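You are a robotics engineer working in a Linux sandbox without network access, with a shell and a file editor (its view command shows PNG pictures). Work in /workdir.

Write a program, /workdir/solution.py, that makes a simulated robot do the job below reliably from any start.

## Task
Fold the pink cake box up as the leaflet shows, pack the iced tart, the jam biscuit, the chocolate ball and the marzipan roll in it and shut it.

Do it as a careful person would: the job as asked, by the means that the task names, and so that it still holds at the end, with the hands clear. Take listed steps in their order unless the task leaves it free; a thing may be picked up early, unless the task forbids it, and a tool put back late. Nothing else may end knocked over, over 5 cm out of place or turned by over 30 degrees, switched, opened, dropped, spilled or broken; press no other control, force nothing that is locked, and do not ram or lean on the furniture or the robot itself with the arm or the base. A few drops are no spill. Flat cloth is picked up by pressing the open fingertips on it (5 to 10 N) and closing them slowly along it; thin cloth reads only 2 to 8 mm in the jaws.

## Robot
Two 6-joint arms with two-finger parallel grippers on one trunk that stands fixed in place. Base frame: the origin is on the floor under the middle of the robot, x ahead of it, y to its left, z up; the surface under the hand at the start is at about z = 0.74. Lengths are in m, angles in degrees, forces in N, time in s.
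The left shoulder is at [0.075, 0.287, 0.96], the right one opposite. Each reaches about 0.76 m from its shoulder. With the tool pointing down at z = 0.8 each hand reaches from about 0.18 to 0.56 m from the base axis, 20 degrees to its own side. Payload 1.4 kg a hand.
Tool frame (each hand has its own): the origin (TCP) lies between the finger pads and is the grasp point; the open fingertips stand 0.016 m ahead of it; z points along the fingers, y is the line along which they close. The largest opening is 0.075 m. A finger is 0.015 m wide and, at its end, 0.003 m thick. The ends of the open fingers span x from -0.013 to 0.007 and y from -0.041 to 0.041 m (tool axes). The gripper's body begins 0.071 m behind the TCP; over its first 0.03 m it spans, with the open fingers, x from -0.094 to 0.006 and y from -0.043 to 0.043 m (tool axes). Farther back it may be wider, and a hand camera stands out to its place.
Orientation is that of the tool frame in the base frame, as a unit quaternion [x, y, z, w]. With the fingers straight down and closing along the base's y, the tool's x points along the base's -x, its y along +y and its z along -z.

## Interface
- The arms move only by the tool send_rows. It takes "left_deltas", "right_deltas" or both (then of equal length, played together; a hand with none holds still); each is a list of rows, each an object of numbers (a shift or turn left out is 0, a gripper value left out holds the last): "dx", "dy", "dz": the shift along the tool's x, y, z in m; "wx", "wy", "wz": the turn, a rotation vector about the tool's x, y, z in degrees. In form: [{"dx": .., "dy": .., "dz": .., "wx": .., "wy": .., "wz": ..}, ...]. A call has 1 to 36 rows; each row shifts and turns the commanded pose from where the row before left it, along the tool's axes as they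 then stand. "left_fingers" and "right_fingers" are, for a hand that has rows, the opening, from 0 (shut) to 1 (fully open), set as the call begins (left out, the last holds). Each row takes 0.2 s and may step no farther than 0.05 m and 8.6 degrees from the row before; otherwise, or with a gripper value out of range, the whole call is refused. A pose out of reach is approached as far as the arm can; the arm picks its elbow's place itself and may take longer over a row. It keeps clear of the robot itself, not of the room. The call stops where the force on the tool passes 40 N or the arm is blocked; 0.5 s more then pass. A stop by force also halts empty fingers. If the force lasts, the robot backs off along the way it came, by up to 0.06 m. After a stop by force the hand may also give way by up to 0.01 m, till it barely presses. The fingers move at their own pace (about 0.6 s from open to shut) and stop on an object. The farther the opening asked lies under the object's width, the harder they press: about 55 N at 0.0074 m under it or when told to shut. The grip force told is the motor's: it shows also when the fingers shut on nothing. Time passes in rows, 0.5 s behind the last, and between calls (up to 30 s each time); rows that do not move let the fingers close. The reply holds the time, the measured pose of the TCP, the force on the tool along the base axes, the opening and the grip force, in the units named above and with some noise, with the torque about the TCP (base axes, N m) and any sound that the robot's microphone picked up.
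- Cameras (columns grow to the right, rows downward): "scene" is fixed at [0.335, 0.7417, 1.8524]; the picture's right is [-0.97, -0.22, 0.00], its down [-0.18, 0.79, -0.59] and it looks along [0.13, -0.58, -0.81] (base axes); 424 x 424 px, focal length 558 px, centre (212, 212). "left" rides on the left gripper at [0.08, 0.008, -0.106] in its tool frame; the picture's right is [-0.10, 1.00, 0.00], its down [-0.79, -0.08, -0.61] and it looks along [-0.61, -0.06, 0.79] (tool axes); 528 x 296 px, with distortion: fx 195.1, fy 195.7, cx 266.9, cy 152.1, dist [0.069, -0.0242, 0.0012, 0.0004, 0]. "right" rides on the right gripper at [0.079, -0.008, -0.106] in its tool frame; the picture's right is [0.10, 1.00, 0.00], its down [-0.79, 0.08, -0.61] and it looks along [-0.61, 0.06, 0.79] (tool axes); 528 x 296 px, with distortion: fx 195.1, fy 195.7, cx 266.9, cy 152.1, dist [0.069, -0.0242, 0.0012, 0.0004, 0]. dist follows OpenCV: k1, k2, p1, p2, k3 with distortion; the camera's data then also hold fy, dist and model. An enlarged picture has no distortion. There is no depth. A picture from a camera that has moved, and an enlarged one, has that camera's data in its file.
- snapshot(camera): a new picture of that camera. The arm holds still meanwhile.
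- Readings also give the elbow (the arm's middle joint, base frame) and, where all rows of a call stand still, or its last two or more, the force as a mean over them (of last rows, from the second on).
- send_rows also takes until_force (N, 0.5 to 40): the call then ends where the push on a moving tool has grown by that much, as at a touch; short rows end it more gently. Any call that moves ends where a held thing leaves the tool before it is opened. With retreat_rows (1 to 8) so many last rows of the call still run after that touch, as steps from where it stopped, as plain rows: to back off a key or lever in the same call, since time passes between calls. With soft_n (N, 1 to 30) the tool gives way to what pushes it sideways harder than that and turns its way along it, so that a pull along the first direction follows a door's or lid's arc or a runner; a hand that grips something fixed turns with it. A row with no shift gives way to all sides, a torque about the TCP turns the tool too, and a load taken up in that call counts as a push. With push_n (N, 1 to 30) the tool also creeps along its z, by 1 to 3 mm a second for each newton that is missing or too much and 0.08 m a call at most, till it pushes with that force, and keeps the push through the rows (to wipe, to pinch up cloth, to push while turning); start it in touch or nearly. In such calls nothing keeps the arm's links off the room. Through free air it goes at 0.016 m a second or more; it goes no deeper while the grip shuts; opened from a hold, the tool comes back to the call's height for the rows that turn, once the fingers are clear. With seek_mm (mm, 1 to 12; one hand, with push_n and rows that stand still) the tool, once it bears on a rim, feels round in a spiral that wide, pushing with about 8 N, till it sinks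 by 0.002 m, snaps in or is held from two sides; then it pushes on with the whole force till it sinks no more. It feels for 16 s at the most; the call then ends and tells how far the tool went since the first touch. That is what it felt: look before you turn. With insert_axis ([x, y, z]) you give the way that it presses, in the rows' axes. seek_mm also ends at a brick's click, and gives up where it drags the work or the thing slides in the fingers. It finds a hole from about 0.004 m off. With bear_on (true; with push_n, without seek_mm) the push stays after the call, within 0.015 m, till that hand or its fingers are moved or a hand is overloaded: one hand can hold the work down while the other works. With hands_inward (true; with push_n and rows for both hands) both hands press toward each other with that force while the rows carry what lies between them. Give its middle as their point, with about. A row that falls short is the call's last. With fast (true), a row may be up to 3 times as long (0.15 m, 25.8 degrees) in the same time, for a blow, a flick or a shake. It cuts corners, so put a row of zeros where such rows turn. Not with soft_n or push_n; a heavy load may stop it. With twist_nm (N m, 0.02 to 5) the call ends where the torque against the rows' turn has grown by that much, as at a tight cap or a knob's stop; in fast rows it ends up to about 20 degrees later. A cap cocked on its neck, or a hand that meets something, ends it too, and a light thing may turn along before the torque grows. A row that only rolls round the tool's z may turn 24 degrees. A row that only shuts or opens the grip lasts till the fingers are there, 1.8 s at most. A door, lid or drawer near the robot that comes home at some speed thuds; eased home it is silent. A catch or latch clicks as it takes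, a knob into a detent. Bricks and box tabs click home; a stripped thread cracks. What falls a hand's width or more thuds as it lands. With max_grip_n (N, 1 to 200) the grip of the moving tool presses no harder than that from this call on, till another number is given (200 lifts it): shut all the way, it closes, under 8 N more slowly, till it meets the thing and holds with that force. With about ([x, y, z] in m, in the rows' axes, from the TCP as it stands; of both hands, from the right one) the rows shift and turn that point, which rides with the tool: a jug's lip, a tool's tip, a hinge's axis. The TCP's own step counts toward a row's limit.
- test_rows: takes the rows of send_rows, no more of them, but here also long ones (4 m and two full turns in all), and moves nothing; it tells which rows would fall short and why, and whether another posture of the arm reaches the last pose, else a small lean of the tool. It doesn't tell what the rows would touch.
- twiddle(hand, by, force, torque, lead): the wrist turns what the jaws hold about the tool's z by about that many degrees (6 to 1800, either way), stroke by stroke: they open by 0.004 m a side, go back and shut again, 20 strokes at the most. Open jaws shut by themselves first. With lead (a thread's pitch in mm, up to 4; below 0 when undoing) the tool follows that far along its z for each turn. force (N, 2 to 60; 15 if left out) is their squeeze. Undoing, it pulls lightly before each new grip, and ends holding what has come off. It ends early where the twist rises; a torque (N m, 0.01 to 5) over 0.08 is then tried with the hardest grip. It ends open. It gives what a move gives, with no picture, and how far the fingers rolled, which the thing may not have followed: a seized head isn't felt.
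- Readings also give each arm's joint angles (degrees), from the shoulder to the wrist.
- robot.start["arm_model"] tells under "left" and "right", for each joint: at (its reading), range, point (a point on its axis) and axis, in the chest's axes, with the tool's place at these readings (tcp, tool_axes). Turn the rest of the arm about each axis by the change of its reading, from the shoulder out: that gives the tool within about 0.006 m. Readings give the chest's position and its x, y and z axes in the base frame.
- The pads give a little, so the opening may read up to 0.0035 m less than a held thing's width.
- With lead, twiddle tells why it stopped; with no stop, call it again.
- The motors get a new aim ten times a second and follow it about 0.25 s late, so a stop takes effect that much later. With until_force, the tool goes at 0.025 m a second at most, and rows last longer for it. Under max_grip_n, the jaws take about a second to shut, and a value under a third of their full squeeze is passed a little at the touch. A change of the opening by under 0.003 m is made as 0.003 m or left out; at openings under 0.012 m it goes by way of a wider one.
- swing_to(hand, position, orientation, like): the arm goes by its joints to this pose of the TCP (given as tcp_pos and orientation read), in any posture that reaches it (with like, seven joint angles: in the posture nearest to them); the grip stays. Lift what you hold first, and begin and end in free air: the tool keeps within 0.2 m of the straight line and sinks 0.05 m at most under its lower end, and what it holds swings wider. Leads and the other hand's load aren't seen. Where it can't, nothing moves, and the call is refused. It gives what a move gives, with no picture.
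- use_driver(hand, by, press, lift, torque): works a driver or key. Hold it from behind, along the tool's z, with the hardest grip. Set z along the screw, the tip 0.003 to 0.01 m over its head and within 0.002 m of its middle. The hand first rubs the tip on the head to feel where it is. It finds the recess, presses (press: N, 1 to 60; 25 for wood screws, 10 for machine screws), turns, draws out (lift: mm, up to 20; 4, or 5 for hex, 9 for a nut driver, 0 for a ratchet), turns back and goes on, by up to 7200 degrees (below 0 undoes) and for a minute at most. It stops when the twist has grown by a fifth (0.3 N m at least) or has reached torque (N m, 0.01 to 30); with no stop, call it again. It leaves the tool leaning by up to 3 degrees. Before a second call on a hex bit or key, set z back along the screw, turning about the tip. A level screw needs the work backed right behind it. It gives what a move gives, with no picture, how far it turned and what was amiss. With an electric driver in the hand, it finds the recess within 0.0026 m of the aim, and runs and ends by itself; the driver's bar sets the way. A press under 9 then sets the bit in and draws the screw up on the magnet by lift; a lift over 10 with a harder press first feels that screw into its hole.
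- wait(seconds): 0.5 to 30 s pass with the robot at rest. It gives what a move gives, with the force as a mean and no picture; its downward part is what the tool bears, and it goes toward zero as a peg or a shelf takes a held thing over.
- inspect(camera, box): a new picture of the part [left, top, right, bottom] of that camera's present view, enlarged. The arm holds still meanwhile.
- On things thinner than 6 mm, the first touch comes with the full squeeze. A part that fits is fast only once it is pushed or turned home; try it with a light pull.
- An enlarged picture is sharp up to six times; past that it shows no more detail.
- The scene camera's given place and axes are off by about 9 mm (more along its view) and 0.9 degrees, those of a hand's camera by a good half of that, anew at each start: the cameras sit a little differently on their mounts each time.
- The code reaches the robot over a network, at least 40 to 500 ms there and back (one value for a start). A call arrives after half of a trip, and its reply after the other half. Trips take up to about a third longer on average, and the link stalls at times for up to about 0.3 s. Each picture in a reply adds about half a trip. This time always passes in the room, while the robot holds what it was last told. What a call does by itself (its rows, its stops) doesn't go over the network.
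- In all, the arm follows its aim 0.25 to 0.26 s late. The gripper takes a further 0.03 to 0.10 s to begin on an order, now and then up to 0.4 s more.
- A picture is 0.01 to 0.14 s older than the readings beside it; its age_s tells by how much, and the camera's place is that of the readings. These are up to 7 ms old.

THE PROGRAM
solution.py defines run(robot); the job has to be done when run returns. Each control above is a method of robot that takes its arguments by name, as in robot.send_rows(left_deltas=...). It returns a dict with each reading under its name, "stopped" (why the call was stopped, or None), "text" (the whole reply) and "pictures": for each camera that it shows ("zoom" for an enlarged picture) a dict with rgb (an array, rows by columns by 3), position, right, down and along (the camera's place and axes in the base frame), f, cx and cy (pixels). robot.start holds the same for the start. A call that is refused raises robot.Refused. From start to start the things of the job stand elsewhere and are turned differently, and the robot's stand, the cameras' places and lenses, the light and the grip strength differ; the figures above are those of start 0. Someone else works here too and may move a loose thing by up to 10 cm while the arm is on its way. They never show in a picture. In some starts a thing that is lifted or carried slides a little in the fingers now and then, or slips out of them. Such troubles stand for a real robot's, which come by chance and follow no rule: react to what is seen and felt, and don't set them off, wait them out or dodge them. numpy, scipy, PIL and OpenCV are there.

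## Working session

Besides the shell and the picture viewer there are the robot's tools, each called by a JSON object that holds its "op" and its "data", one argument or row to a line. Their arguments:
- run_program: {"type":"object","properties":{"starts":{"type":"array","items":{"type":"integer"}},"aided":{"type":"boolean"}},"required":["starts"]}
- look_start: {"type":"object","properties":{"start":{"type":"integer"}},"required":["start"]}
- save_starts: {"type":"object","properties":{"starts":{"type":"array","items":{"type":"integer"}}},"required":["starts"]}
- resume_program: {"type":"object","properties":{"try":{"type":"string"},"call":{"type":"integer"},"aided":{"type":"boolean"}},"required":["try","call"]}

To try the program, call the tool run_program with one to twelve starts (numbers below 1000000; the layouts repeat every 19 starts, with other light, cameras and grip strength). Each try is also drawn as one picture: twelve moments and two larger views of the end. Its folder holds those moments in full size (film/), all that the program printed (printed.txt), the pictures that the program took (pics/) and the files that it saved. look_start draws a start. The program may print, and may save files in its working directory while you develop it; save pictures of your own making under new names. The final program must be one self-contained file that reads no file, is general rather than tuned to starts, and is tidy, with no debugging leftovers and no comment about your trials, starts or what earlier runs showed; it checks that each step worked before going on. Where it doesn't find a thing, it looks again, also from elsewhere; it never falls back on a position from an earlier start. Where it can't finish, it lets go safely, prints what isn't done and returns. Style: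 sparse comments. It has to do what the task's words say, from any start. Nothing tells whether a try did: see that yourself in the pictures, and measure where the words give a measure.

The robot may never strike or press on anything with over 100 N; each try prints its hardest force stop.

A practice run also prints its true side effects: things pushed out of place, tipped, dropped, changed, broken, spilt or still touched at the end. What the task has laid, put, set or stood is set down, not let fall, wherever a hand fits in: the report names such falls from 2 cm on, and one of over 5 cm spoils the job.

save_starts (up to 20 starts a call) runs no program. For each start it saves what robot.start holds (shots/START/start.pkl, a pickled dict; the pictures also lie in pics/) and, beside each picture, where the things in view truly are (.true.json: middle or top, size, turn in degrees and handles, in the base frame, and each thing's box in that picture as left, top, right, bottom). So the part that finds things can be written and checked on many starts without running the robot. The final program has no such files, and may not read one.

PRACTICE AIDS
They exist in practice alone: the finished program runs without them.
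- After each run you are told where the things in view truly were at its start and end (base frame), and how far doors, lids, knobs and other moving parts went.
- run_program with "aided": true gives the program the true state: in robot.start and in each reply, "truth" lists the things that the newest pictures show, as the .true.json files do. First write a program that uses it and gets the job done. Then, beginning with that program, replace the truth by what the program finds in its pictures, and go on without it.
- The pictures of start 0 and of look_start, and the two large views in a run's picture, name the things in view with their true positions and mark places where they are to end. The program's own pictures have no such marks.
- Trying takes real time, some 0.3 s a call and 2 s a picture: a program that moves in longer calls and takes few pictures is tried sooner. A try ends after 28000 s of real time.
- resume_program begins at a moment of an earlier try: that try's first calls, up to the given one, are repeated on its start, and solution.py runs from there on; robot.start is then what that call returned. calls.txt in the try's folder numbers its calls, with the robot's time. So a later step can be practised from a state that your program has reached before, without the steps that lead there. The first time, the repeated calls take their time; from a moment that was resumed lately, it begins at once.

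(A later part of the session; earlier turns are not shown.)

```bash
cd /workdir; cp -r src bak/src_078; for s in 6 2 13; do echo "== $s"; sed -n '/ck set_box/,$p' runs/078_start$s/log.txt | cut -d'|' -f1 | cut -c1-130 | head -16; tail -1 runs/078_start$s/log.txt; done
```

```text
== 6
== ck set_box call 355 t 571.1
357 574s iced tart plan [12. 28. 80. 38.] 
359 580s saw 0.67 [-1.5  3.8  0. ] None 
361 581s saw 0.67 [-0.7 -1.5  0. ] None 
363 585s touch 3.1 
364 588s before [-15.5  -7.7 -24.2] 
365 594s offset 10.4 16.7 -26.3 
366 594s grip [16.9  1.6 20.5] r [ -92.  -249.4   30.3] f [ 1.9  1.  -8.7] w0 
371 603s iced tart plan [12. 28. 80. 38.] 
373 607s saw 0.69 [4.5 3.  0. ] None 
375 609s saw 0.64 [ 1.5 -3.   0. ] None 
377 613s touch 2.1 
378 615s before [-14.2  -8.8 -22.9] 
379 622s offset 11.0 16.3 -25.4 
380 622s grip [16.3  1.5 19.7] r [ -95.  -250.9   29.4] f [ 1.6  1.  -8. ] w0 
383 626s iced tart plan [12. 28. 80. 38.] 

== 2
== ck set_box call 386 t 654.5
 (most recent call last):
  File "/workdir/dev/harness.py", line 92, in drive
    try: getattr(g,step)()
         ~~~~~~~~~~~~~~~^^
  File "/workdir/dev/core.py", line 1672, in pack
    self.pack_cake(name)
    ~~~~~~~~~~~~~~^^^^^^
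  File "/workdir/dev/core.py", line 1428, in pack_cake
    self.survey_cakes(name)
    ~~~~~~~~~~~~~~~~~^^^^^^
  File "/workdir/dev/core.py", line 1308, in survey_cakes
    raise Failure(f'the {name} is not to be found')
core.Failure: the iced tart is not to be found


== 13
== ck set_box call 383 t 708.7
385 712s iced tart plan [12. 24.  0. 38.] 
387 720s saw 0.81 [0.  5.2 0. ] None 
389 721s saw 0.82 [0. 0. 0.] None 
391 726s touch 13.8 
392 729s before [-24.1 -18.2 -29.6] 
393 736s offset 25.8 -20.5 -32.9 
394 736s grip [19.9 -1.8 26.5] r [ -57.6 -316.3   36.9] f [ 0.8 -1.6 -8.9] w0 
397 740s iced tart plan [12. 24. 30. 38.] 
399 746s saw 0.51 [-2.2  0.   0. ] None 
402 750s iced tart plan [12. 24. 40. 38.] 
404 758s saw 0.74 [6.  2.3 0. ] None 
406 760s saw 0.76 [ 0.8 -1.5  0. ] None 
408 765s touch 1.6 
409 767s before [-22.6 -19.  -25.9] 
410 774s offset 30.9 1.3 -28.7 
```

```bash
cd /workdir; for s in 6 2 9 13 1; do echo "== $s"; grep -e '  #' -e ' F[lr][0-9]' runs/078_start$s/log.txt | grep -v click| cut -d'|' -f1| cut -c1-100 | head -14;  grep -c slid runs/078_start$s/log.txt; done;  sed -n '/ck fold_ears/,$p' runs/078_start1/log.txt | cut -c1-180 | head -18
```

```text
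== 6
  # 50 ['stopped in row 1 (left hand): the force on the tool passed its limit at 40 N (the readings 
  # 144 ['stopped in row 1 (right hand): the force on the tool passed its limit at 40 N (the reading
  # 324 ['stopped in row 3 (left hand): the held thing left the tool; the commanded pose is now the 
3
== 2
  # 49 ['stopped in row 1 (left hand): the force on the tool passed its limit at 40 N (the readings 
  # 88 ['stopped in row 1 (left hand): the force on the tool passed its limit at 40 N (the readings 
  # 318 ['stopped in row 4 (right hand): the held thing left the tool; the commanded pose is now the
  # 357 ['stopped in row 3 (left hand): the held thing left the tool; the commanded pose is now the 
2
== 9
  # 39 ['stopped in row 3 (left hand): the force on the tool passed its limit at 40 N (the readings 
  # 273 ['stopped in row 5 (right hand): the held thing left the tool; the commanded pose is now the
3
== 13
  # 315 ['stopped in row 4 (right hand): the held thing left the tool; the commanded pose is now the
  # 354 ['stopped in row 4 (left hand): the held thing left the tool; the commanded pose is now the 
2
== 1
  # 132 ['stopped in row 1 (right hand): the force on the tool passed its limit at 40 N (the reading
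6
== ck fold_ears call 213 t 341.6
217 348s stood r [-63.8 -50.   38.7] f [ 2.3  1.  -1.4] w0 | front=92(82) back=56(55) lbe=86(89) rfe=82(87) rbe=89(86) | [380 214   2]  [374 222   2]
226 370s lifted r [   1.6 -138.7   55.9] f [ 0.7  1.8 -1. ] w75 | front=86(85) back=56(54) lbe=86(91) ro=10(0) rt=67(-0) ri=15(-0) rfe=82(87) rbe=89(86) | [381 215   2]  [373 221  
229 374s rest r [  -0.9 -213.2   70.7] f [ 0.2  0.3 -0.2] w75 | front=86(84) back=56(54) lbe=86(90) rt=34(31) ri=3(4) rfe=82(87) | [381 215   2]  [373 220   2]
231 376s before r [  -0.4 -188.4   12.5] f [ 0.9  3.1 -3.2] w56 | front=86(84) back=56(54) lbe=86(90) rt=34(31) ri=3(4) rfe=82(87) | [381 215   2]  [373 220   2]
233 380s under r [   0.6 -150.2   42.7] f [ 1.   3.4 -2.1] w56 | front=86(84) back=56(54) lbe=86(90) ro=15(1) rt=50(31) ri=7(4) rfe=82(87) rbe=89(86) | [381 215   2]  [373 220   2]
235 383s up r [  1.  -78.4  76. ] f [ 0.5  2.2 -1.7] w56 | front=84(84) back=56(54) lbe=86(90) ro=64(1) rt=65(31) ri=11(4) rfe=85(87) | [381 215   2]  [373 220   2]
  look#238 r ok=True shift 0 n213 sp0.024 bare0.02 su6 0.8s
238 392s rest r [  -2.5 -203.6   84.4] f [ 0.5  0.7 -0.2] w56 | front=84(83) back=56(54) lbe=86(90) ro=34(33) rt=37(33) ri=4(10) | [381 215   2]  [373 220   2]
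245 402s ear gripped l [46.2 88.6 38.4] f [ 0.   0.1 -0.1] w1 | back=56(55) lid=-23(-22) lw=34(36) rt=37(34) ri=4(10) | [381 214   2]  [375 220   2]
248 409s ear down l [27.8 89.6 29. ] f [ 2.5 -0.3 -4.2] w1 | front=84(83) lw=34(36) rt=36(34) ri=4(10) | [385 214   3] tilt2 [375 220   2]
252 415s behind r [ -11.4 -186.8   69.1] f [ 1.3  4.4 -4.9] w48 | back=87(86) lw=34(36) ro=34(33) rt=36(33) ri=4(9) | [387 214   3] tilt2 [377 218   4]
254 418s 115 r [  -9.6 -102.2   79.6] f [ 1.   4.8 -4. ] w48 | lw=34(36) ro=48(33) rt=44(33) ri=6(9) rfe=82(86) | [386 215   3] tilt2 [377 218   4]
256 421s 180 r [ -8.7 -80.2  51.5] f [ 0.9  3.1 -3.7] w48 | lbe=100(90) ro=60(33) rt=38(33) ri=4(9) rfe=84(86) | [370 229  -7] tilt1 [377 218   4]
258 422s narrow r [ -9.5 -82.3  48.6] f [ 0.8  2.6 -3.3] w38 | lbe=101(90) ro=62(33) rt=38(33) ri=4(9) rfe=84(86) | [370 230  -8] tilt1 [377 218   4]
261 426s stroked r [  2.  -99.3  27.7] f [-0.2  2.6 -4.4] w26 | lbe=101(90) ro=44(33) rt=39(33) ri=4(9) rfe=82(86) rw=12(0) | [370 238  -6] tilt1 [377 218   4]
264 429s squeezed r [   2.  -103.3   27.9] f [ 0.2  2.2 -4.9] w6 | lbe=101(90) ro=41(33) rt=56(33) ri=0(9) rfe=82(86) rw=24(0) | [370 240  -6] tilt1 [377 218   4]
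267 435s slid r [ -10.7 -122.6   -3.7] f [ -0.8   0.4 -10. ] w6 | back=88(86) lbe=102(90) ro=1(33) rt=83(33) ri=11(9) rfe=82(86) | [367 236  -8] tilt1 [377 218   4]
```

```bash
cd /workdir; sed -n '/ck fold_right_side/,/ck set_box/p' runs/078_start13/log.txt | cut -d'|' -f1,3 | cut -c1-150 | tail -22; grep -B3 -A3 '# 315' runs/078_start13/log.txt | cut -d'|' -f1 | cut -c1-250; sed -n '383,396p' runs/078_start13/calls.txt; grep -n "def pack" -A6 dev/core.py | head -30
```

```text
330 620s lifted l [ -3.  146.3  51.6] f [ 0.2 -1.5  0. ] w75 | [367 219   0]  [355 230   0]
333 625s rest l [  2.7 219.2  70.6] f [-0.  0.  0.] w75 | [367 219   0]  [356 229   0]
335 627s before l [ -1.9 183.6   5.1] f [-0.4  0.5  0.9] w56 | [367 219   0]  [356 229   0]
337 631s under l [ -1.1 146.9  36.5] f [-0.5  0.1  1.5] w56 | [367 219   0]  [356 229   0]
339 635s up l [-1.2 77.1 70.4] f [-0.6  0.   1. ] w56 | [367 219   0]  [356 229   0]
342 645s rest l [  3.1 202.2  82.3] f [-0.  0.  0.] w56 | [366 219   0]  [355 230   0]
344 646s behind l [-10.8 180.1  59.9] f [-0.3  0.1  0.8] w48 | [366 219   0]  [355 230   0]
346 650s 115 l [-9.3 96.3 72.1] f [-0.4 -0.3  0.3] w48 | [366 219   0]  [355 230   0]
348 653s 180 l [-9.8 68.2 47. ] f [-0.2  0.5 -0.5] w48 | [366 219   0]  [355 230   0]
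350 655s narrow l [-9.7 69.6 44.3] f [-0.2  0.7 -0.6] w37 | [366 219   0]  [355 230   0]
353 659s stroked l [-10.5  73.4  18.7] f [-0.5  0.6 -0. ] w26 | [366 219   0]  [355 230   0]
  # 354 ['stopped in row 4 (left hand): the held thing left the tool; the commanded pose is now the measured one'] 'stopped in row 4 (left hand): the 
356 664s squeezed l [-10.9  86.7  19.5] f [-0.   0.5 -1.6] w6 | [368 221   0]  [355 230   0]
  # 358 ['heard: click, click']
359 669s slid l [-11.9  86.4   2.5] f [-0.5  0.1 -9.9] w6 | [367 221   0]  [355 230   0]
  look#366 l ok=True shift 3 n112 sp0.001 bare0.01 su1 0.0s lw=9(17)
== ck fold_left_side call 371 t 688.0
  look#373 l ok=True shift 29 n273 sp0.000 bare0.05 su2 0.4s lw=9(24)
  look#375 l ok=True shift 1 n339 sp0.002 bare0.05 su4 0.0s lw=9(23)
  look#382 l ok=True shift 2 n355 sp0.017 bare0.01 su4 0.4s lw=9(22)
382 705s set l [-35.1  88.  116.6] f [0. 0. 0.] w75 | [345 134  38]  [335 139  38]
== ck set_box call 383 t 708.7
309 583s 180 r [ -3.1 -64.9  54.1] f [-0.3 -0.1 -1.3] w48 
311 585s narrow r [ -2.8 -65.5  52.4] f [-0.2 -0.3 -1.5] w37 
314 589s stroked r [ -6.8 -72.7  22.1] f [-0.7 -1.4 -1.4] w26 
  # 315 ['stopped in row 4 (right hand): the held thing left the tool; the commanded pose is now the measured one'] 'stopped in row 4 (right hand): the held thing left the tool
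317 593s squeezed r [  2.5 -82.9  21. ] f [-2.5 -1.8  0.7] w6 
  # 319 ['heard: click, click']
320 599s slid r [ -0.3 -82.8  -0.5] f [ -2.   -0.8 -10. ] w7 
383 708.7 s send_rows
384 711.6 s send_rows
385 711.8 s snapshot
386 719.6 s send_rows
387 719.8 s snapshot
388 721.1 s send_rows
389 721.3 s snapshot
390 723.4 s send_rows
391 726.4 s send_rows
392 729.1 s send_rows
393 735.6 s send_rows
394 735.9 s snapshot
395 737.3 s send_rows
396 740.0 s send_rows
1425:    def pack_cake(self, name):
1426-        for _ in range(7):
1427-            if name not in self.cakes:
1428-                self.survey_cakes(name)
1429-            if np.linalg.norm(self.cakes[name].foot - self.spot(name)) < 21:
1430-                return
1431-            plan = self.next_move(name)
--
1669:    def pack(self):
1670-        self.cakes, self.places, self.surveys = {}, [], 0
1671-        for name in CAKES:
1672-            self.pack_cake(name)
1673-        self.park(self.right)
1674-
1675-    def crease_lid(self):
```

```bash
cd /workdir; wc -l src/*.py; cat src/c_rig.py
```

```text
  222 src/a_geometry.py
  252 src/b_vision.py
  317 src/c_rig.py
  105 src/d_hands.py
  355 src/e_fold.py
  188 src/f_pack.py
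  190 src/g_shut.py
   69 src/h_job.py
 1698 total
# ---------------------------------------------------------------- the robot and what it knows

BOX, ANGLES = slice(0, 3), slice(3, 3 + len(FLAPS))
Fit = namedtuple('Fit', 'score inliers spill bare surprise state covariance')
FINGER_APEXES = np.array([[3, -38.75, -2.3], [3, 38.75, -2.3]])


class Arm:
    def __init__(self, name, start):
        self.name, self.side = name, 1 if name == 'left' else -1
        first = ANGLES.stop + (12 if self.side < 0 else 0)
        self.offsets, self.mount_errors = slice(first, first + 6), slice(first + 6, first + 12)
        self.read(start)
        self.command = self.sent = self.reading
        self.sag, self.drag = np.zeros(6), np.zeros(6)
        self.looked_from = self.joints
        self.calibrations = 0
        (tip, R), picture = self.reading, Picture(start['pictures'][name])
        self.mount = R.T @ (picture.position - tip), R.T @ picture.axes

    def read(self, reply):
        R = Rotation.from_quat(reply[self.name + '_orientation']).as_matrix()
        self.reading = np.array(reply[self.name + '_tcp_pos']) * 1000 + R @ TIP, R
        self.joints = inverse(self.side, *self.reading)
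        self.width = reply[self.name + '_width'] * 1000

    def lead(self, pose):
        """Takes a pose as the next command; returns what to send so that sag and friction are made up for."""
        joints = inverse(self.side, *pose, REACH)
        self.drag = np.clip(self.drag + (joints - inverse(self.side, *self.command, REACH)) / 2, -JOINT_DRAG, JOINT_DRAG)
        self.command = pose
        return forward(self.side, np.clip(joints + self.sag + self.drag, JOINT_RANGE[:, 0] + 1, JOINT_RANGE[:, 1] - 1))

    def strain(self):
        return inverse(self.side, *self.sent) - self.joints - self.sag - self.drag

    def trim(self):
        """Learns the joints' sag while the hand bears on nothing."""
        self.sag = np.clip(self.sag + self.strain(), -2, 2)

    def camera_mount(self, state):
        errors = state[self.mount_errors]
        return self.mount[0] + errors[:3], turn(errors[3:]) @ self.mount[1]

    def camera(self, state, joints=None):
        tip, R = forward(self.side, (self.joints if joints is None else joints) + state[self.offsets])
        position, axes = self.camera_mount(state)
        return tip + R @ position, R @ axes


def box_frame(state):
    return vec(state[0], state[1], TABLE), rot(Z, state[2])


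def assume(state, covariance, index, value, doubt):
    state[index] = value
    covariance[index, :] = covariance[:, index] = 0
    covariance[index, index] = doubt ** 2


def linearise(function, state, indices):
    value = function(state)
    J = np.zeros((len(value), len(state)))
    for i in indices:
        J[:, i] = (function(state + 0.01 * np.eye(len(state))[i]) - value) / 0.01
    return J


def rows_between(start, goal, step, swing):
    """Rows that take the fingertips straight to the goal, each with the pose it ends in."""
    (tip0, R0), (tip1, R1) = start, goal
    w = rotvec(R0.T @ R1)
    n = max(1, int(np.ceil(max(np.linalg.norm(tip1 - tip0) / step, np.linalg.norm(w) / swing))))
    poses = [(tip0 + (tip1 - tip0) * k / n, R0 @ turn(w * k / n)) for k in range(n + 1)]
    rows = []
    for (a, A), (b, B) in zip(poses, poses[1:]):
        shift = A.T @ (b - B @ TIP - a + A @ TIP) / 1000
        rows.append((dict(zip(('dx', 'dy', 'dz', 'wx', 'wy', 'wz'), map(float, (*shift, *w / n)))), (b, B)))
    return rows


class Rig:
    """Keeps one Kalman estimate of the box's pose, its flaps' angles and each arm's joint and camera errors."""

    def __init__(self, robot):
        self.robot = robot
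        self.left, self.right = self.arms = [Arm(name, robot.start) for name in ('left', 'right')]
        self.state = np.zeros(ANGLES.stop + 24)
        arm_errors = [1.2, 1.2, 1.2, 1.8, 1.8, 1.8, 4, 4, 4, 0.35, 0.35, 0.35]
        self.covariance = np.diag(vec(100, 100, 30, *[0.05] * len(FLAPS), *arm_errors * 2) ** 2)
        self.stopped, self.clicks, self.fixed = None, 0, set()

    def angle(self, flap):
        return self.state[ANGLES][FLAPS.index(flap)]

    def doubt(self, flap):
        return np.sqrt(np.diag(self.covariance)[ANGLES][FLAPS.index(flap)])

    def expect(self, flap, angle, doubt):
        assume(self.state, self.covariance, ANGLES.start + FLAPS.index(flap), angle, doubt)

    def loosen(self, shift, yaw):
        self.covariance[BOX, BOX] += np.diag([shift, shift, yaw]) ** 2

    def angles(self, shape):
        return [shape.get(flap, angle) for flap, angle in zip(FLAPS, self.state[ANGLES])]

    def on(self, panel, point, shape=None):
        """Where a point of the flat blank lies in the box's frame, as it's folded now or with some other angles."""
        o, R = panel_frames(self.angles(shape or {}))[panel]
        return o + R @ point

    def to_world(self, point, R):
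        o, B = box_frame(self.state)
        return o + B @ point, B @ R

    def pose(self, arm):
        """Where the fingertips truly are, in the base frame."""
        return forward(arm.side, arm.joints + self.state[arm.offsets])

    def where(self, arm, at=O):
        (o, B), (tip, R) = box_frame(self.state), self.pose(arm)
        return B.T @ (tip + R @ at - o)

    def aim_world(self, arm, point, R, force=O, at=O):
        """The command that brings the tool's point `at` there and lets it push with that force."""
        joints = inverse(arm.side, point - R @ at, R)
        torques = jacobian(arm.side, joints).T @ np.r_[force, np.cross(R @ at, force)]
        return forward(arm.side, joints - self.state[arm.offsets] + np.degrees(torques / JOINT_STIFFNESS))

    def aim(self, arm, point, R, force=O, at=O):
        return self.aim_world(arm, *self.to_world(point, R), box_frame(self.state)[1] @ force, at)

    def push(self, arm):
        """The force that the joints' deflection tells of, in the box's axes."""
        weights = 1 / vec(6, 8, 7, 0.7, 0.7, 0.7)
        torques = JOINT_STIFFNESS * np.radians(arm.strain())
        J = jacobian(arm.side, arm.joints)[:3]
        return box_frame(self.state)[1].T @ np.linalg.lstsq(J.T * weights[:, None], weights * torques, rcond=None)[0]

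    def take(self, reply):
        for arm in self.arms:
            arm.read(reply)
        self.stopped = reply['stopped'] or ('out of reach' if 'out of reach' in reply['text'] else None)
        self.clicks += reply['text'].count('click')
        return reply

    def run(self, paths, step=25, swing=7.5, openings=None, pause=0, **options):
        """Plays the arms' lists of commands together; tells whether they ran to their end."""
        plans = {}
        for arm, path in paths.items():
            plans[arm], path = [], [arm.lead(pose) for pose in path]
            for start, goal in zip([arm.sent] + path, path or [arm.sent]):
                plans[arm] += rows_between(start, goal, step, swing)
        length = max(map(len, plans.values())) + pause
        for first in range(0, length, 36):
            arguments = dict(options)
            for arm, plan in plans.items():
                plan += [({'dx': 0.0}, plan[-1][1])] * (length - len(plan))
                arguments[arm.name + '_deltas'] = [row for row, _ in plan[first:first + 36]]
                arm.sent = plan[first:first + 36][-1][1]
            for arm, opening in (openings or {}).items():
                arguments[arm.name + '_fingers'] = float(np.clip(opening / 75, 0, 1))
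            self.take(self.robot.send_rows(**arguments))
            if self.stopped:
                for arm in self.arms:
                    if arm in plans or f'({arm.name} hand)' in self.stopped:
                        arm.command = arm.sent = arm.reading
                return False
        return True

    def move(self, arm, *path, opening=None, **options):
        return self.run({arm: list(path)}, openings=None if opening is None else {arm: opening}, **options)

    def wait(self, seconds):
        self.take(self.robot.wait(seconds=seconds))

    def transit(self, arm, goal, height):
        """Commands that rise to a height over the table, swing over by the joints and come down on the goal."""
        def raised(tip, R):
            overhang = max(0, np.max(BALL_RADII[7:] - HAND_BALLS @ R[2]))
            return within_reach(arm.side, vec(*tip[:2], max(tip[2], TABLE + height + overhang)), R)

        ends = [raised(*arm.command), raised(*goal)]
        first, last = (inverse(arm.side, *pose) for pose in ends)
        path = [ends[0]]
        n = int(np.ceil(max(np.abs(last - first).max() / 14, np.linalg.norm(ends[1][0] - ends[0][0]) / 70, 1)))
        path += [raised(*forward(arm.side, first + (last - first) * k / n)) for k in range(1, n + 1)]
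        return [pose for before, pose in zip([arm.command] + path, path + [goal])
                if np.linalg.norm(pose[0] - before[0]) + np.linalg.norm(pose[1] - before[1]) > 1e-3]

    def snapshot(self, arm):
        picture = Picture(self.robot.snapshot(camera=arm.name)['pictures'][arm.name])
        R = picture.axes @ arm.mount[1].T
        arm.joints = inverse(arm.side, picture.position - R @ arm.mount[0], R)
        moved = np.minimum(np.abs(arm.joints - arm.looked_from) / 25, 1)
        self.covariance[arm.offsets, arm.offsets] += np.diag(0.04 * moved + 0.002)
        arm.looked_from = arm.joints
        if not self.stopped:
            arm.trim()
        if arm.width > 74 and arm.calibrations < 4:
            self.calibrate(arm, picture)
        return self.mask_hands(arm, picture)

    def mask_hands(self, arm, picture):
        position, axes = arm.camera(self.state)
        for each in self.arms:
            tip, R = self.pose(each)
            hulls = [tip + hull @ R.T for hull in hand_hulls(each.width)]
            if each is not arm:
                balls = arm_balls(each.side, each.joints + self.state[each.offsets])
                hulls += [centre + 1.3 * radius * np.r_[np.eye(3), -np.eye(3)] for centre, radius in zip(balls, BALL_RADII[:12])]
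            picture.hide([(hull - position) @ axes for hull in hulls], 5 if each is arm else 12)
        return picture

    def update(self, function, indices, value, doubt, gate):
        """Corrects the estimate by a measured value of a function of it, unless that is too far off."""
        J = linearise(function, self.state, indices)
        spread, surprise = J @ self.covariance @ J.T + doubt ** 2 * np.eye(len(J)), value - function(self.state)
        if surprise @ np.linalg.solve(spread, surprise) > gate:
            return False
        gain = self.covariance @ J.T @ np.linalg.inv(spread)
        self.state = self.state + gain @ surprise
        self.covariance = self.covariance - gain @ J @ self.covariance
        return True

    def feel_table(self, arm, at, height):
        """Learns from a light touch at a known height."""
        def level(state):
            tip, R = forward(arm.side, arm.joints + state[arm.offsets])
            return (tip + R @ at)[2:] - TABLE

        self.note(f'touch {level(self.state)[0] - height:.1f}')
        self.update(level, np.r_[arm.offsets], height, 1, 30)

    def calibrate(self, arm, picture):
        """Learns how the camera sits from where it sees the open fingertips."""
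        def apexes(state):
            position, axes = arm.camera_mount(state)
            return picture.project((FINGER_APEXES - position) @ axes).ravel()

        seen = picture.fingertips(picture.project((FINGER_APEXES - arm.mount[0]) @ arm.mount[1]))
        if seen is not None:
            arm.calibrations += self.update(apexes, np.r_[arm.mount_errors], seen.ravel(), 0.8, 20)

    def view(self, arm, state=None):
        """The camera's pose in the box's frame."""
        state = self.state if state is None else state
        (o, B), (position, axes) = box_frame(state), arm.camera(state)
        return B.T @ (position - o), B.T @ axes

    def fit(self, arm, picture, state, covariance, spans=(20, 12, 6, 4, 3, 3)):
        """Corrects an estimate by a picture and rates the result."""
        position, axes = self.view(arm, state)

        def seen(other):
            p, R = self.view(arm, other)
            return np.r_[p - position, rotvec(R @ axes.T), other[ANGLES] - state[ANGLES]]

        J = linearise(seen, state, np.r_[BOX, ANGLES, arm.offsets, arm.mount_errors])
        spread = J @ covariance @ J.T + np.diag(np.r_[[0.3] * 3, [0.1] * 3, [0.01] * len(FLAPS)]) ** 2
        change, left, inliers = fit_box(picture, position, axes, state[ANGLES], spread, spans)
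        mask = picture.silhouette(position + change[:3], turn(change[3:6]) @ axes, state[ANGLES] + change[6:])
        core = cv2.erode(mask, np.ones((5, 5), np.uint8)) > 0
        around = cv2.dilate(mask, np.ones((41, 41), np.uint8)) > cv2.dilate(mask, np.ones((7, 7), np.uint8))
        patches = cv2.connectedComponents(np.uint8(picture.pink))[1]
        joined = np.isin(patches, np.unique(patches[picture.pink & core]))
        pink = max(np.sum(picture.pink & core), 1)
        spill, bare = np.sum(joined & around) / pink, np.sum((picture.evidence < 0) & core) / pink
        surprise = change @ np.linalg.solve(spread, change)
        gain = covariance @ J.T @ np.linalg.inv(spread)
        return Fit(inliers + np.sum(picture.evidence * mask, dtype=int) / 25 - surprise / 2, inliers, spill, bare, surprise,
                   state + gain @ change, covariance - gain @ (spread - left) @ gain.T)

    def search(self, arm, picture, reach, yaws, scene=None):
        """Fits for a box that may lie anywhere around, its free flaps in doubt."""
        views = [(picture, *arm.camera(self.state))] + ([(scene, scene.position, scene.axes)] if scene else [])
        fits = []
        for pose in search_box(views, self.state[ANGLES], self.state[BOX], reach, yaws):
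            state, covariance = self.state.copy(), self.covariance + np.diag(self.play(6)) ** 2
            for i in range(3):
                assume(state, covariance, i, pose[i], (20, 20, 8)[i])
            fit = self.fit(arm, picture, state, covariance, (30, 20, 12, 6, 4, 3, 3))
            o, B = box_frame(fit.state)
            extra = scene.agreement(B.T @ (scene.position - o), B.T @ scene.axes, fit.state[ANGLES]) / 25 if scene else 0
            fits.append(fit._replace(score=fit.score + extra - 15))
        return fits

    def play(self, degrees):
        """A doubt for each entry of the state that is the angle of a bent flap which nothing holds."""
        doubts = np.zeros(len(self.state))
        doubts[ANGLES] = [degrees * (abs(self.angle(flap)) > 4 and flap not in self.fixed) for flap in FLAPS]
        return doubts

    def adopt(self, fits):
        self.best = best = max(fits, key=lambda fit: fit.score)
        if best.inliers < 25 or best.spill > 0.06:
            return False
        self.state, self.covariance = best.state, best.covariance
        return True

    def look(self, arm, flap=None, angles=(None,), doubt=5):
        """Updates the estimate from a new picture, trying each of several angles for a flap."""
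        return self.judge(arm, self.snapshot(arm), flap, angles, doubt)

    def judge(self, arm, picture, flap, angles, doubt):
        self.covariance += np.diag(self.play(1)) ** 2
        fits = []
        for angle in angles:
            state, covariance = self.state.copy(), self.covariance.copy()
            if flap:
                assume(state, covariance, ANGLES.start + FLAPS.index(flap), angle, doubt)
            fits.append(self.fit(arm, picture, state, covariance))
        best = max(fits, key=lambda fit: fit.score)
        if best.inliers < 45 or best.spill > 0.015 or best.surprise > 30:
            fits += self.search(arm, picture, 132, self.state[2] + np.arange(-48, 49, 6))
        return self.adopt(fits)
```

```bash
cd /workdir; cat src/d_hands.py; cat dev/harness.py; cat sm.sh wl.sh lg.sh
```

```text
# ---------------------------------------------------------------- moves; poses are in the box's frame unless named otherwise

FREE_NEAR, FREE_FAR, FREE_RIGHT = 180, 628, 32


def hand(yaw, toward=X, lean=0):
    """Tool axes, fingers down: the camera behind the heading yaw, the tips swung by lean toward a direction."""
    return rot(np.cross(toward, Z), lean) @ rot(Z, yaw) @ DOWN


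def pad(R, direction, opening=75):
    """The tool's point at the end of the finger pad that lies toward a direction."""
    return np.sign(R[:, 1] @ direction) * opening / 2 * Y


def lower_corner(R):
    return np.clip(-60 * R[2, 0], -5, 5) * X


def astride(inward, camera_side, skew=0):
    """Tool axes, on the flat blank, with a pad on each face of the card and the fingers pointing inward."""
    return rot(Z, skew) @ np.c_[camera_side, np.cross(inward, camera_side), inward]


def family(flap):
    return [flap] + [name for child, panel in PANELS.items() if panel[0] == flap for name in family(child)]


class Hands(Rig):
    def note(self, *a):
        pass

    def rim(self):
        return place(self.state[ANGLES], RIM, RIM_OWNER)[0]

    def held(self, panel, point, R, shape=None):
        """The pose of a hand that holds a panel at a point of the flat blank."""
        o, F = panel_frames(self.angles(shape or {}))[panel]
        return o + F @ point, F @ R

    def go(self, arm, *poses, force=O, at=O, **options):
        return self.move(arm, *[self.aim(arm, *pose, force, at) for pose in poses], **options)

    def travel(self, arm, goal, opening):
        height = max(self.rim()[:, 2].max(), 40) + 30
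        return self.move(arm, *self.transit(arm, goal, height), opening=opening, step=40, swing=8.2)

    def park(self, arm):
        self.travel(arm, (vec(300, 460 if arm is self.left else -300, 950), DOWN), None)

    def peer(self, arm, point, R, *guesses, at=O):
        """Goes to a pose by the box with open fingers and looks at it from there."""
        self.travel(arm, within_reach(arm.side, *self.aim(arm, point, R, at=at)), 75)
        if not self.look(arm, *guesses):
            raise Failure('the box is lost from sight')

    def hover(self, arm, point, R, *guesses, at=O):
        """Peers until the box is found where it was expected."""
        for _ in range(3):
            self.peer(arm, point, R, *guesses, at=at)
            if np.linalg.norm(self.where(arm, at) - point) < 15:
                return
        raise Failure(f'the {arm.name} hand does not get to the box')

    def pin(self, arm, spot, R, force=12):
        """Holds the card down with the shut fingers."""
        at = lower_corner(R)
        self.hover(arm, spot - 95 * R[:, 2], R, at=at)
        self.go(arm, (spot - 85 * R[:, 2], R), at=at, opening=0, pause=1)
        self.go(arm, (spot - 13 * R[:, 2], R), at=at, step=20)
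        touch, pressed = (self.aim(arm, spot + CARD * Z, R, -f * Z, at)[0] for f in (0, force))
        force *= 132 / max(132, np.linalg.norm(pressed - touch))
        self.go(arm, (spot + CARD * Z, R), at=at, step=5)
        self.move(arm, *[self.aim(arm, spot + CARD * Z, R, -f * force * Z, at) for f in (0.33, 0.67, 1)], step=12)

    def withdraw(self, arm, distance=85, opening=None):
        """Lets off any push and draws the hand back along its fingers."""
        tip, R = self.pose(arm)
        back = within_reach(arm.side, *self.aim_world(arm, tip - distance * R[:, 2], R))
        self.move(arm, self.aim_world(arm, tip, R), back, opening=opening)

    def in_free_area(self, x, y, yaw):
        """The nearest pose at which the box keeps off the robot, the tray and the leaflet."""
        reach = self.rim() @ rot(Z, yaw).T
        x = max(min(x, FREE_FAR - reach[:, 0].max()), FREE_NEAR - reach[:, 0].min())
        return vec(x, max(y, FREE_RIGHT - reach[:, 1].min()), yaw)

    def carry(self, arm, pose, goal, force=O):
        """Takes the box along to a pose (x, y, yaw) with a hand that holds it."""
        start, path = self.state[BOX].copy(), []
        for share in np.linspace(0, 1, 2 + int(abs(goal[2] - start[2]) / 12)):
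            self.state[BOX] = self.in_free_area(*(start + share * (goal - start)))
            path.append(self.aim(arm, *pose, force))
        self.move(arm, *path, step=14, swing=5, pause=1)
        self.loosen(5, 3)

    def drag(self, goal, force=6):
        """Slides the flat blank's middle to a place (x, y)."""
        arm, R = self.left, hand(-self.state[2])
        self.pin(arm, O, R, force)
        spot, shift = self.where(arm) * [1, 1, 0] + CARD * Z, np.r_[goal - self.state[:2], 0]
        self.state[:2] = goal
        self.go(arm, (spot, R), force=force * (0.8 * box_frame(self.state)[1].T @ unit(shift) - Z), step=12, pause=1)
        self.withdraw(arm)
        self.loosen(10, 5)
from dbg import *
import traceback,os,copy
class Wrap:
    def __init__(s,robot): s._r=robot; s.start=robot.start; s.Refused=robot.Refused; s.n=0; s.truth={}; s.seen=[]; s.t=0; s.lastpics={}; s.eat(robot.start)
    def eat(s,r):
        if 'truth' in r:
            s.seen=[t['name'].replace('pink cake box ','') for t in r['truth']]
            for n,t in zip(s.seen,r['truth']): s.truth[n]=t
        if 'right' in r.get('pictures',{}): s.lastpic=r['pictures']['right']
        s.lastpics.update(r.get('pictures',{}))
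        if 'left_ft_force' in r: s.F={k:np.linalg.norm(r[k+'_ft_force']) for k in('left','right')}
        s.t=r.get('t',s.t); s.reply=r; return r
    def __getattr__(s,k):
        f=getattr(s._r,k)
        def g(**kw):
            s.n+=1; r=s.eat(f(**kw))
            if k not in('snapshot','inspect'):
                ex=[l[:210] for l in r['text'].split('\n') if not l.startswith(('left_','right_','t:','chest','left joints','right joints','stops so','stopped: None','stopped: no'))]
                if ex: log('  #',s.n,ex,*([repr(r['stopped'])[:60]] if r['stopped'] else []))
            return r
        return g
def dev(Base):
    class Dev(Base):
        verbose=True
        def note(s,tag,arm=None,at=O):
            if not s.verbose: return
            r=s.robot
            if arm is not None and r.truth and s.last!=r.n: r.snapshot(camera=arm.name)
            a=' '.join(f"{short(f)}={r.truth[tname(f)]['now']:.0f}({s.angle(f):.0f})" for f in FLAPS if tname(f) in r.seen and (abs(r.truth[tname(f)]['now'])>2 or abs(s.angle(f))>2) and not (abs(s.angle(f)-89)<2.5 and abs(r.truth[tname(f)]['now']-89.5)<3))
            b=r.truth.get('pink cake box')
            log(f'{r.n} {r.t:.0f}s {tag}',*([arm.name[0],s.where(arm,at),'f',s.push(arm),f'w{arm.width:.0f}',*(['e',arm.strain()] if s.errs else [])] if arm else []),*[f'F{k[0]}{v:.0f}' for k,v in r.F.items() if v>26],'|',a,'|',*([np.array([b['centre'][0]*1e3,b['centre'][1]*1e3,wrap(b['yaw']+90)]).astype(int),f"tilt{b['tilt']}"*(b['tilt']>0)] if b else []),np.rint(s.state[BOX]).astype(int))
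        last=-1; errs=False; clicks=0
        def judge(s,arm,pic,*a):
            p0=s.where(arm); before=copy.deepcopy({k:v for k,v in s.__dict__.items() if k in('state','covariance','left','right','arms','fixed')})
            t0=time.process_time(); ok=Base.judge(s,arm,pic,*a); r=s.robot; s.last=r.n; d=np.linalg.norm(s.where(arm)-p0); b=s.best
            T={f:r.truth[tname(f)]['now'] for f in FLAPS if tname(f) in r.seen}
            off=[f"{short(f)}={T[f]:.0f}({s.angle(f):.0f})" for f in T if abs(T[f]-s.angle(f))>7]
            if not ok or d>10 or b.inliers<45 or b.spill>0.015 or b.surprise>30 or off: log(f'  look#{r.n} {arm.name[0]} ok={ok} shift {d:.0f} n{b.inliers} sp{b.spill:.3f} bare{b.bare:.2f} su{b.surprise:.0f} {time.process_time()-t0:.1f}s',*off)
            os.makedirs('ov',exist_ok=True); cv2.imwrite(f'ov/{r.n:03d}.jpg',overlay(pic,*s.view(arm,b.state),b.state[ANGLES]))
            pickle.dump((before,arm.name,r.lastpics[arm.name],a,T),open(f'ov/{r.n:03d}.pkl','wb'))
            return ok
        def snapshot(s,arm):
            s.pic=Base.snapshot(s,arm)
            if arm is s.right and s.step=='pack':
                T=s.robot.truth; s.shots.append(dict(n=s.robot.n,known=dict(s.cakes),state=s.state[:3].copy(),data=s.robot.lastpic,cam=arm.camera(s.state),pose=s.pose(arm),w=arm.width,truth={n:T[n] for n in CAKES if n in s.robot.seen},by=traceback.extract_stack()[-2].name))
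                pickle.dump(s.shots,open('cakes.pkl','wb'))
            return s.pic
        step=None
        def ck(s,name):
            d={k:v for k,v in s.__dict__.items() if k not in('robot','pic','sight','shots','best')}
            pickle.dump((d,s.robot.n,s.robot.truth),open(f'ck_{name}.pkl','wb')); log(f'== ck {name} call {s.robot.n} t {s.robot.t}')
        def film(s,size=450,p=None):
            c=s.scene0; d=(box_frame(s.state)[0]+[0,0,50] if p is None else p)-c.position; u,v=c.project(d@c.axes); r=c.focal[0]*size/2/(d@c.axes[:,2])
            u,v=np.clip([u,v],r,424-r); z=s.robot.inspect(camera='scene',box=[float(x) for x in(u-r,v-r,u+r,v+r)])['pictures']['zoom']
            os.makedirs('ov',exist_ok=True); cv2.imwrite(f'ov/{s.robot.n:03d}z.jpg',z['rgb'][:,:,::-1])
        def zoom(s,arm,at=O,r=45):
            p,A=arm.camera_mount(s.state); u,v=s.pic0.project((at-p)@A)
            u,v=np.clip(u,r,528-r),np.clip(v,r,296-r); z=s.robot.inspect(camera=arm.name,box=[float(x) for x in(u-r,v-r,u+r,v+r)])['pictures']['zoom']
            os.makedirs('ov',exist_ok=True); cv2.imwrite(f'ov/{s.robot.n:03d}h.jpg',z['rgb'][:,:,::-1])
        def peek(s,arm,point,r=30,flat=None):
            p,A=s.view(arm); u,v=s.pic0.project((point-p)@A)
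            u,v=np.clip(u,r,528-r),np.clip(v,r,296-r); z=s.robot.inspect(camera=arm.name,box=[float(x) for x in(u-r,v-r,u+r,v+r)])['pictures']['zoom']
            os.makedirs('ov',exist_ok=True); cv2.imwrite(f'ov/{s.robot.n:03d}p.jpg',z['rgb'][:,:,::-1])
            if flat:
                zp=Picture(z); wide=s.pic; A2=A@(wide.axes.T@zp.axes); k=12
                gu,gv=np.meshgrid(np.arange(-flat*k,flat*k)/k,np.arange(-15*k,15*k)/k)
                P=np.stack([point[0]+gu,point[1]-gv,0*gu+point[2]],-1); px=zp.project((P-p)@A2).astype(np.float32)
                im=cv2.remap(z['rgb'][:,:,::-1],px[...,0],px[...,1],cv2.INTER_LINEAR)
                for m in range(-14,15,2): cv2.line(im,(0,(15-m)*k),(10+10*(m%10==0),(15-m)*k),(255,0,0))
                for m in range(-flat,flat,2): cv2.line(im,((flat+m)*k,0),((flat+m)*k,10+10*(m%10==0)),(255,0,0))
                cv2.imwrite(f'ov/{s.robot.n:03d}f.jpg',im)
        pic0=Picture(pickle.load(open('/workdir/shots/0/start.pkl','rb'))['pictures']['left'])
    def make(robot,ck=None):
        w=Wrap(robot)
        if ck is None:
            g=Dev(w); g.scene0=Picture(robot.start['pictures']['scene']); return g
        g=Dev.__new__(Dev); d,w.n,w.truth=pickle.load(open(ck,'rb')); g.__dict__.update(d); g.robot=w
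        for a in g.arms:
            if not hasattr(a,'sent'): a.sent=a.command; a.sag=np.zeros(6); a.drag=np.zeros(6)
        return g
    return make
def guard(f):
    def run(robot):
        try: f(robot)
        except Exception: log(traceback.format_exc()[-700:])
    return run
def drive(robot,ck=None,until=None,cls=None):
    g=dev(cls or Job)(robot,ck); g.shots=[]
    first=0 if ck is None else Job.STEPS.index(os.path.basename(ck)[3:-4])+1
    for step in Job.STEPS[first:]:
        g.step=step
        try: getattr(g,step)()
        except Exception:
            log(traceback.format_exc()[-500:]); print('FAILED in',step); g.film(); return g
        if step=='pack' and g.robot.truth:
            T=g.robot.truth; b=T['pink cake box']; B=rot(Z,b['yaw']+90)
            log('  ',*[f"{n[:5]} {(np.array(T[n]['centre'])-b['centre'])*1e3@B} t{T[n]['tilt']}" for n in CAKES])
        g.ck(step)
        if step==until: break
    return g
#!/bin/bash
# short summary of the runs with a number
for d in /workdir/runs/$1_*; do echo "=== $(basename $d): $(grep '== ck' $d/log.txt | tail -1) $(grep -h FAILED $d/printed.txt)"; grep -e '  #' -e 'ok=False' -e 'Failure' -e 'Error' -e 'iced  ' -e RETRY $d/log.txt | grep -v -e 'click' -e 'raise ' | cut -c1-${2:-170} | head -${3:-8}; grep ' end l' $d/log.txt | cut -d'|' -f2-; done
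#!/bin/bash
sed -n '/ 180 [lr] /,$p' /workdir/runs/$1/log.txt | sed -E 's/(lid|lw|rw|back|tuck|[lr][fb]e)=[-0-9]*\([-0-9]*\) //g; s/\([-0-9]*\)//g' | cut -d'|' -f1,2 | grep -v -e '^  File' -e '^   ' -e Traceback| tr -s ' ' | cut -c1-${2:-150}
#!/bin/bash
# last N run logs
for d in $(ls /workdir/runs | tail -${1:-1}); do echo "=== $d"; cat /workdir/runs/$d/log.txt | cut -c1-${2:-260}; done
```

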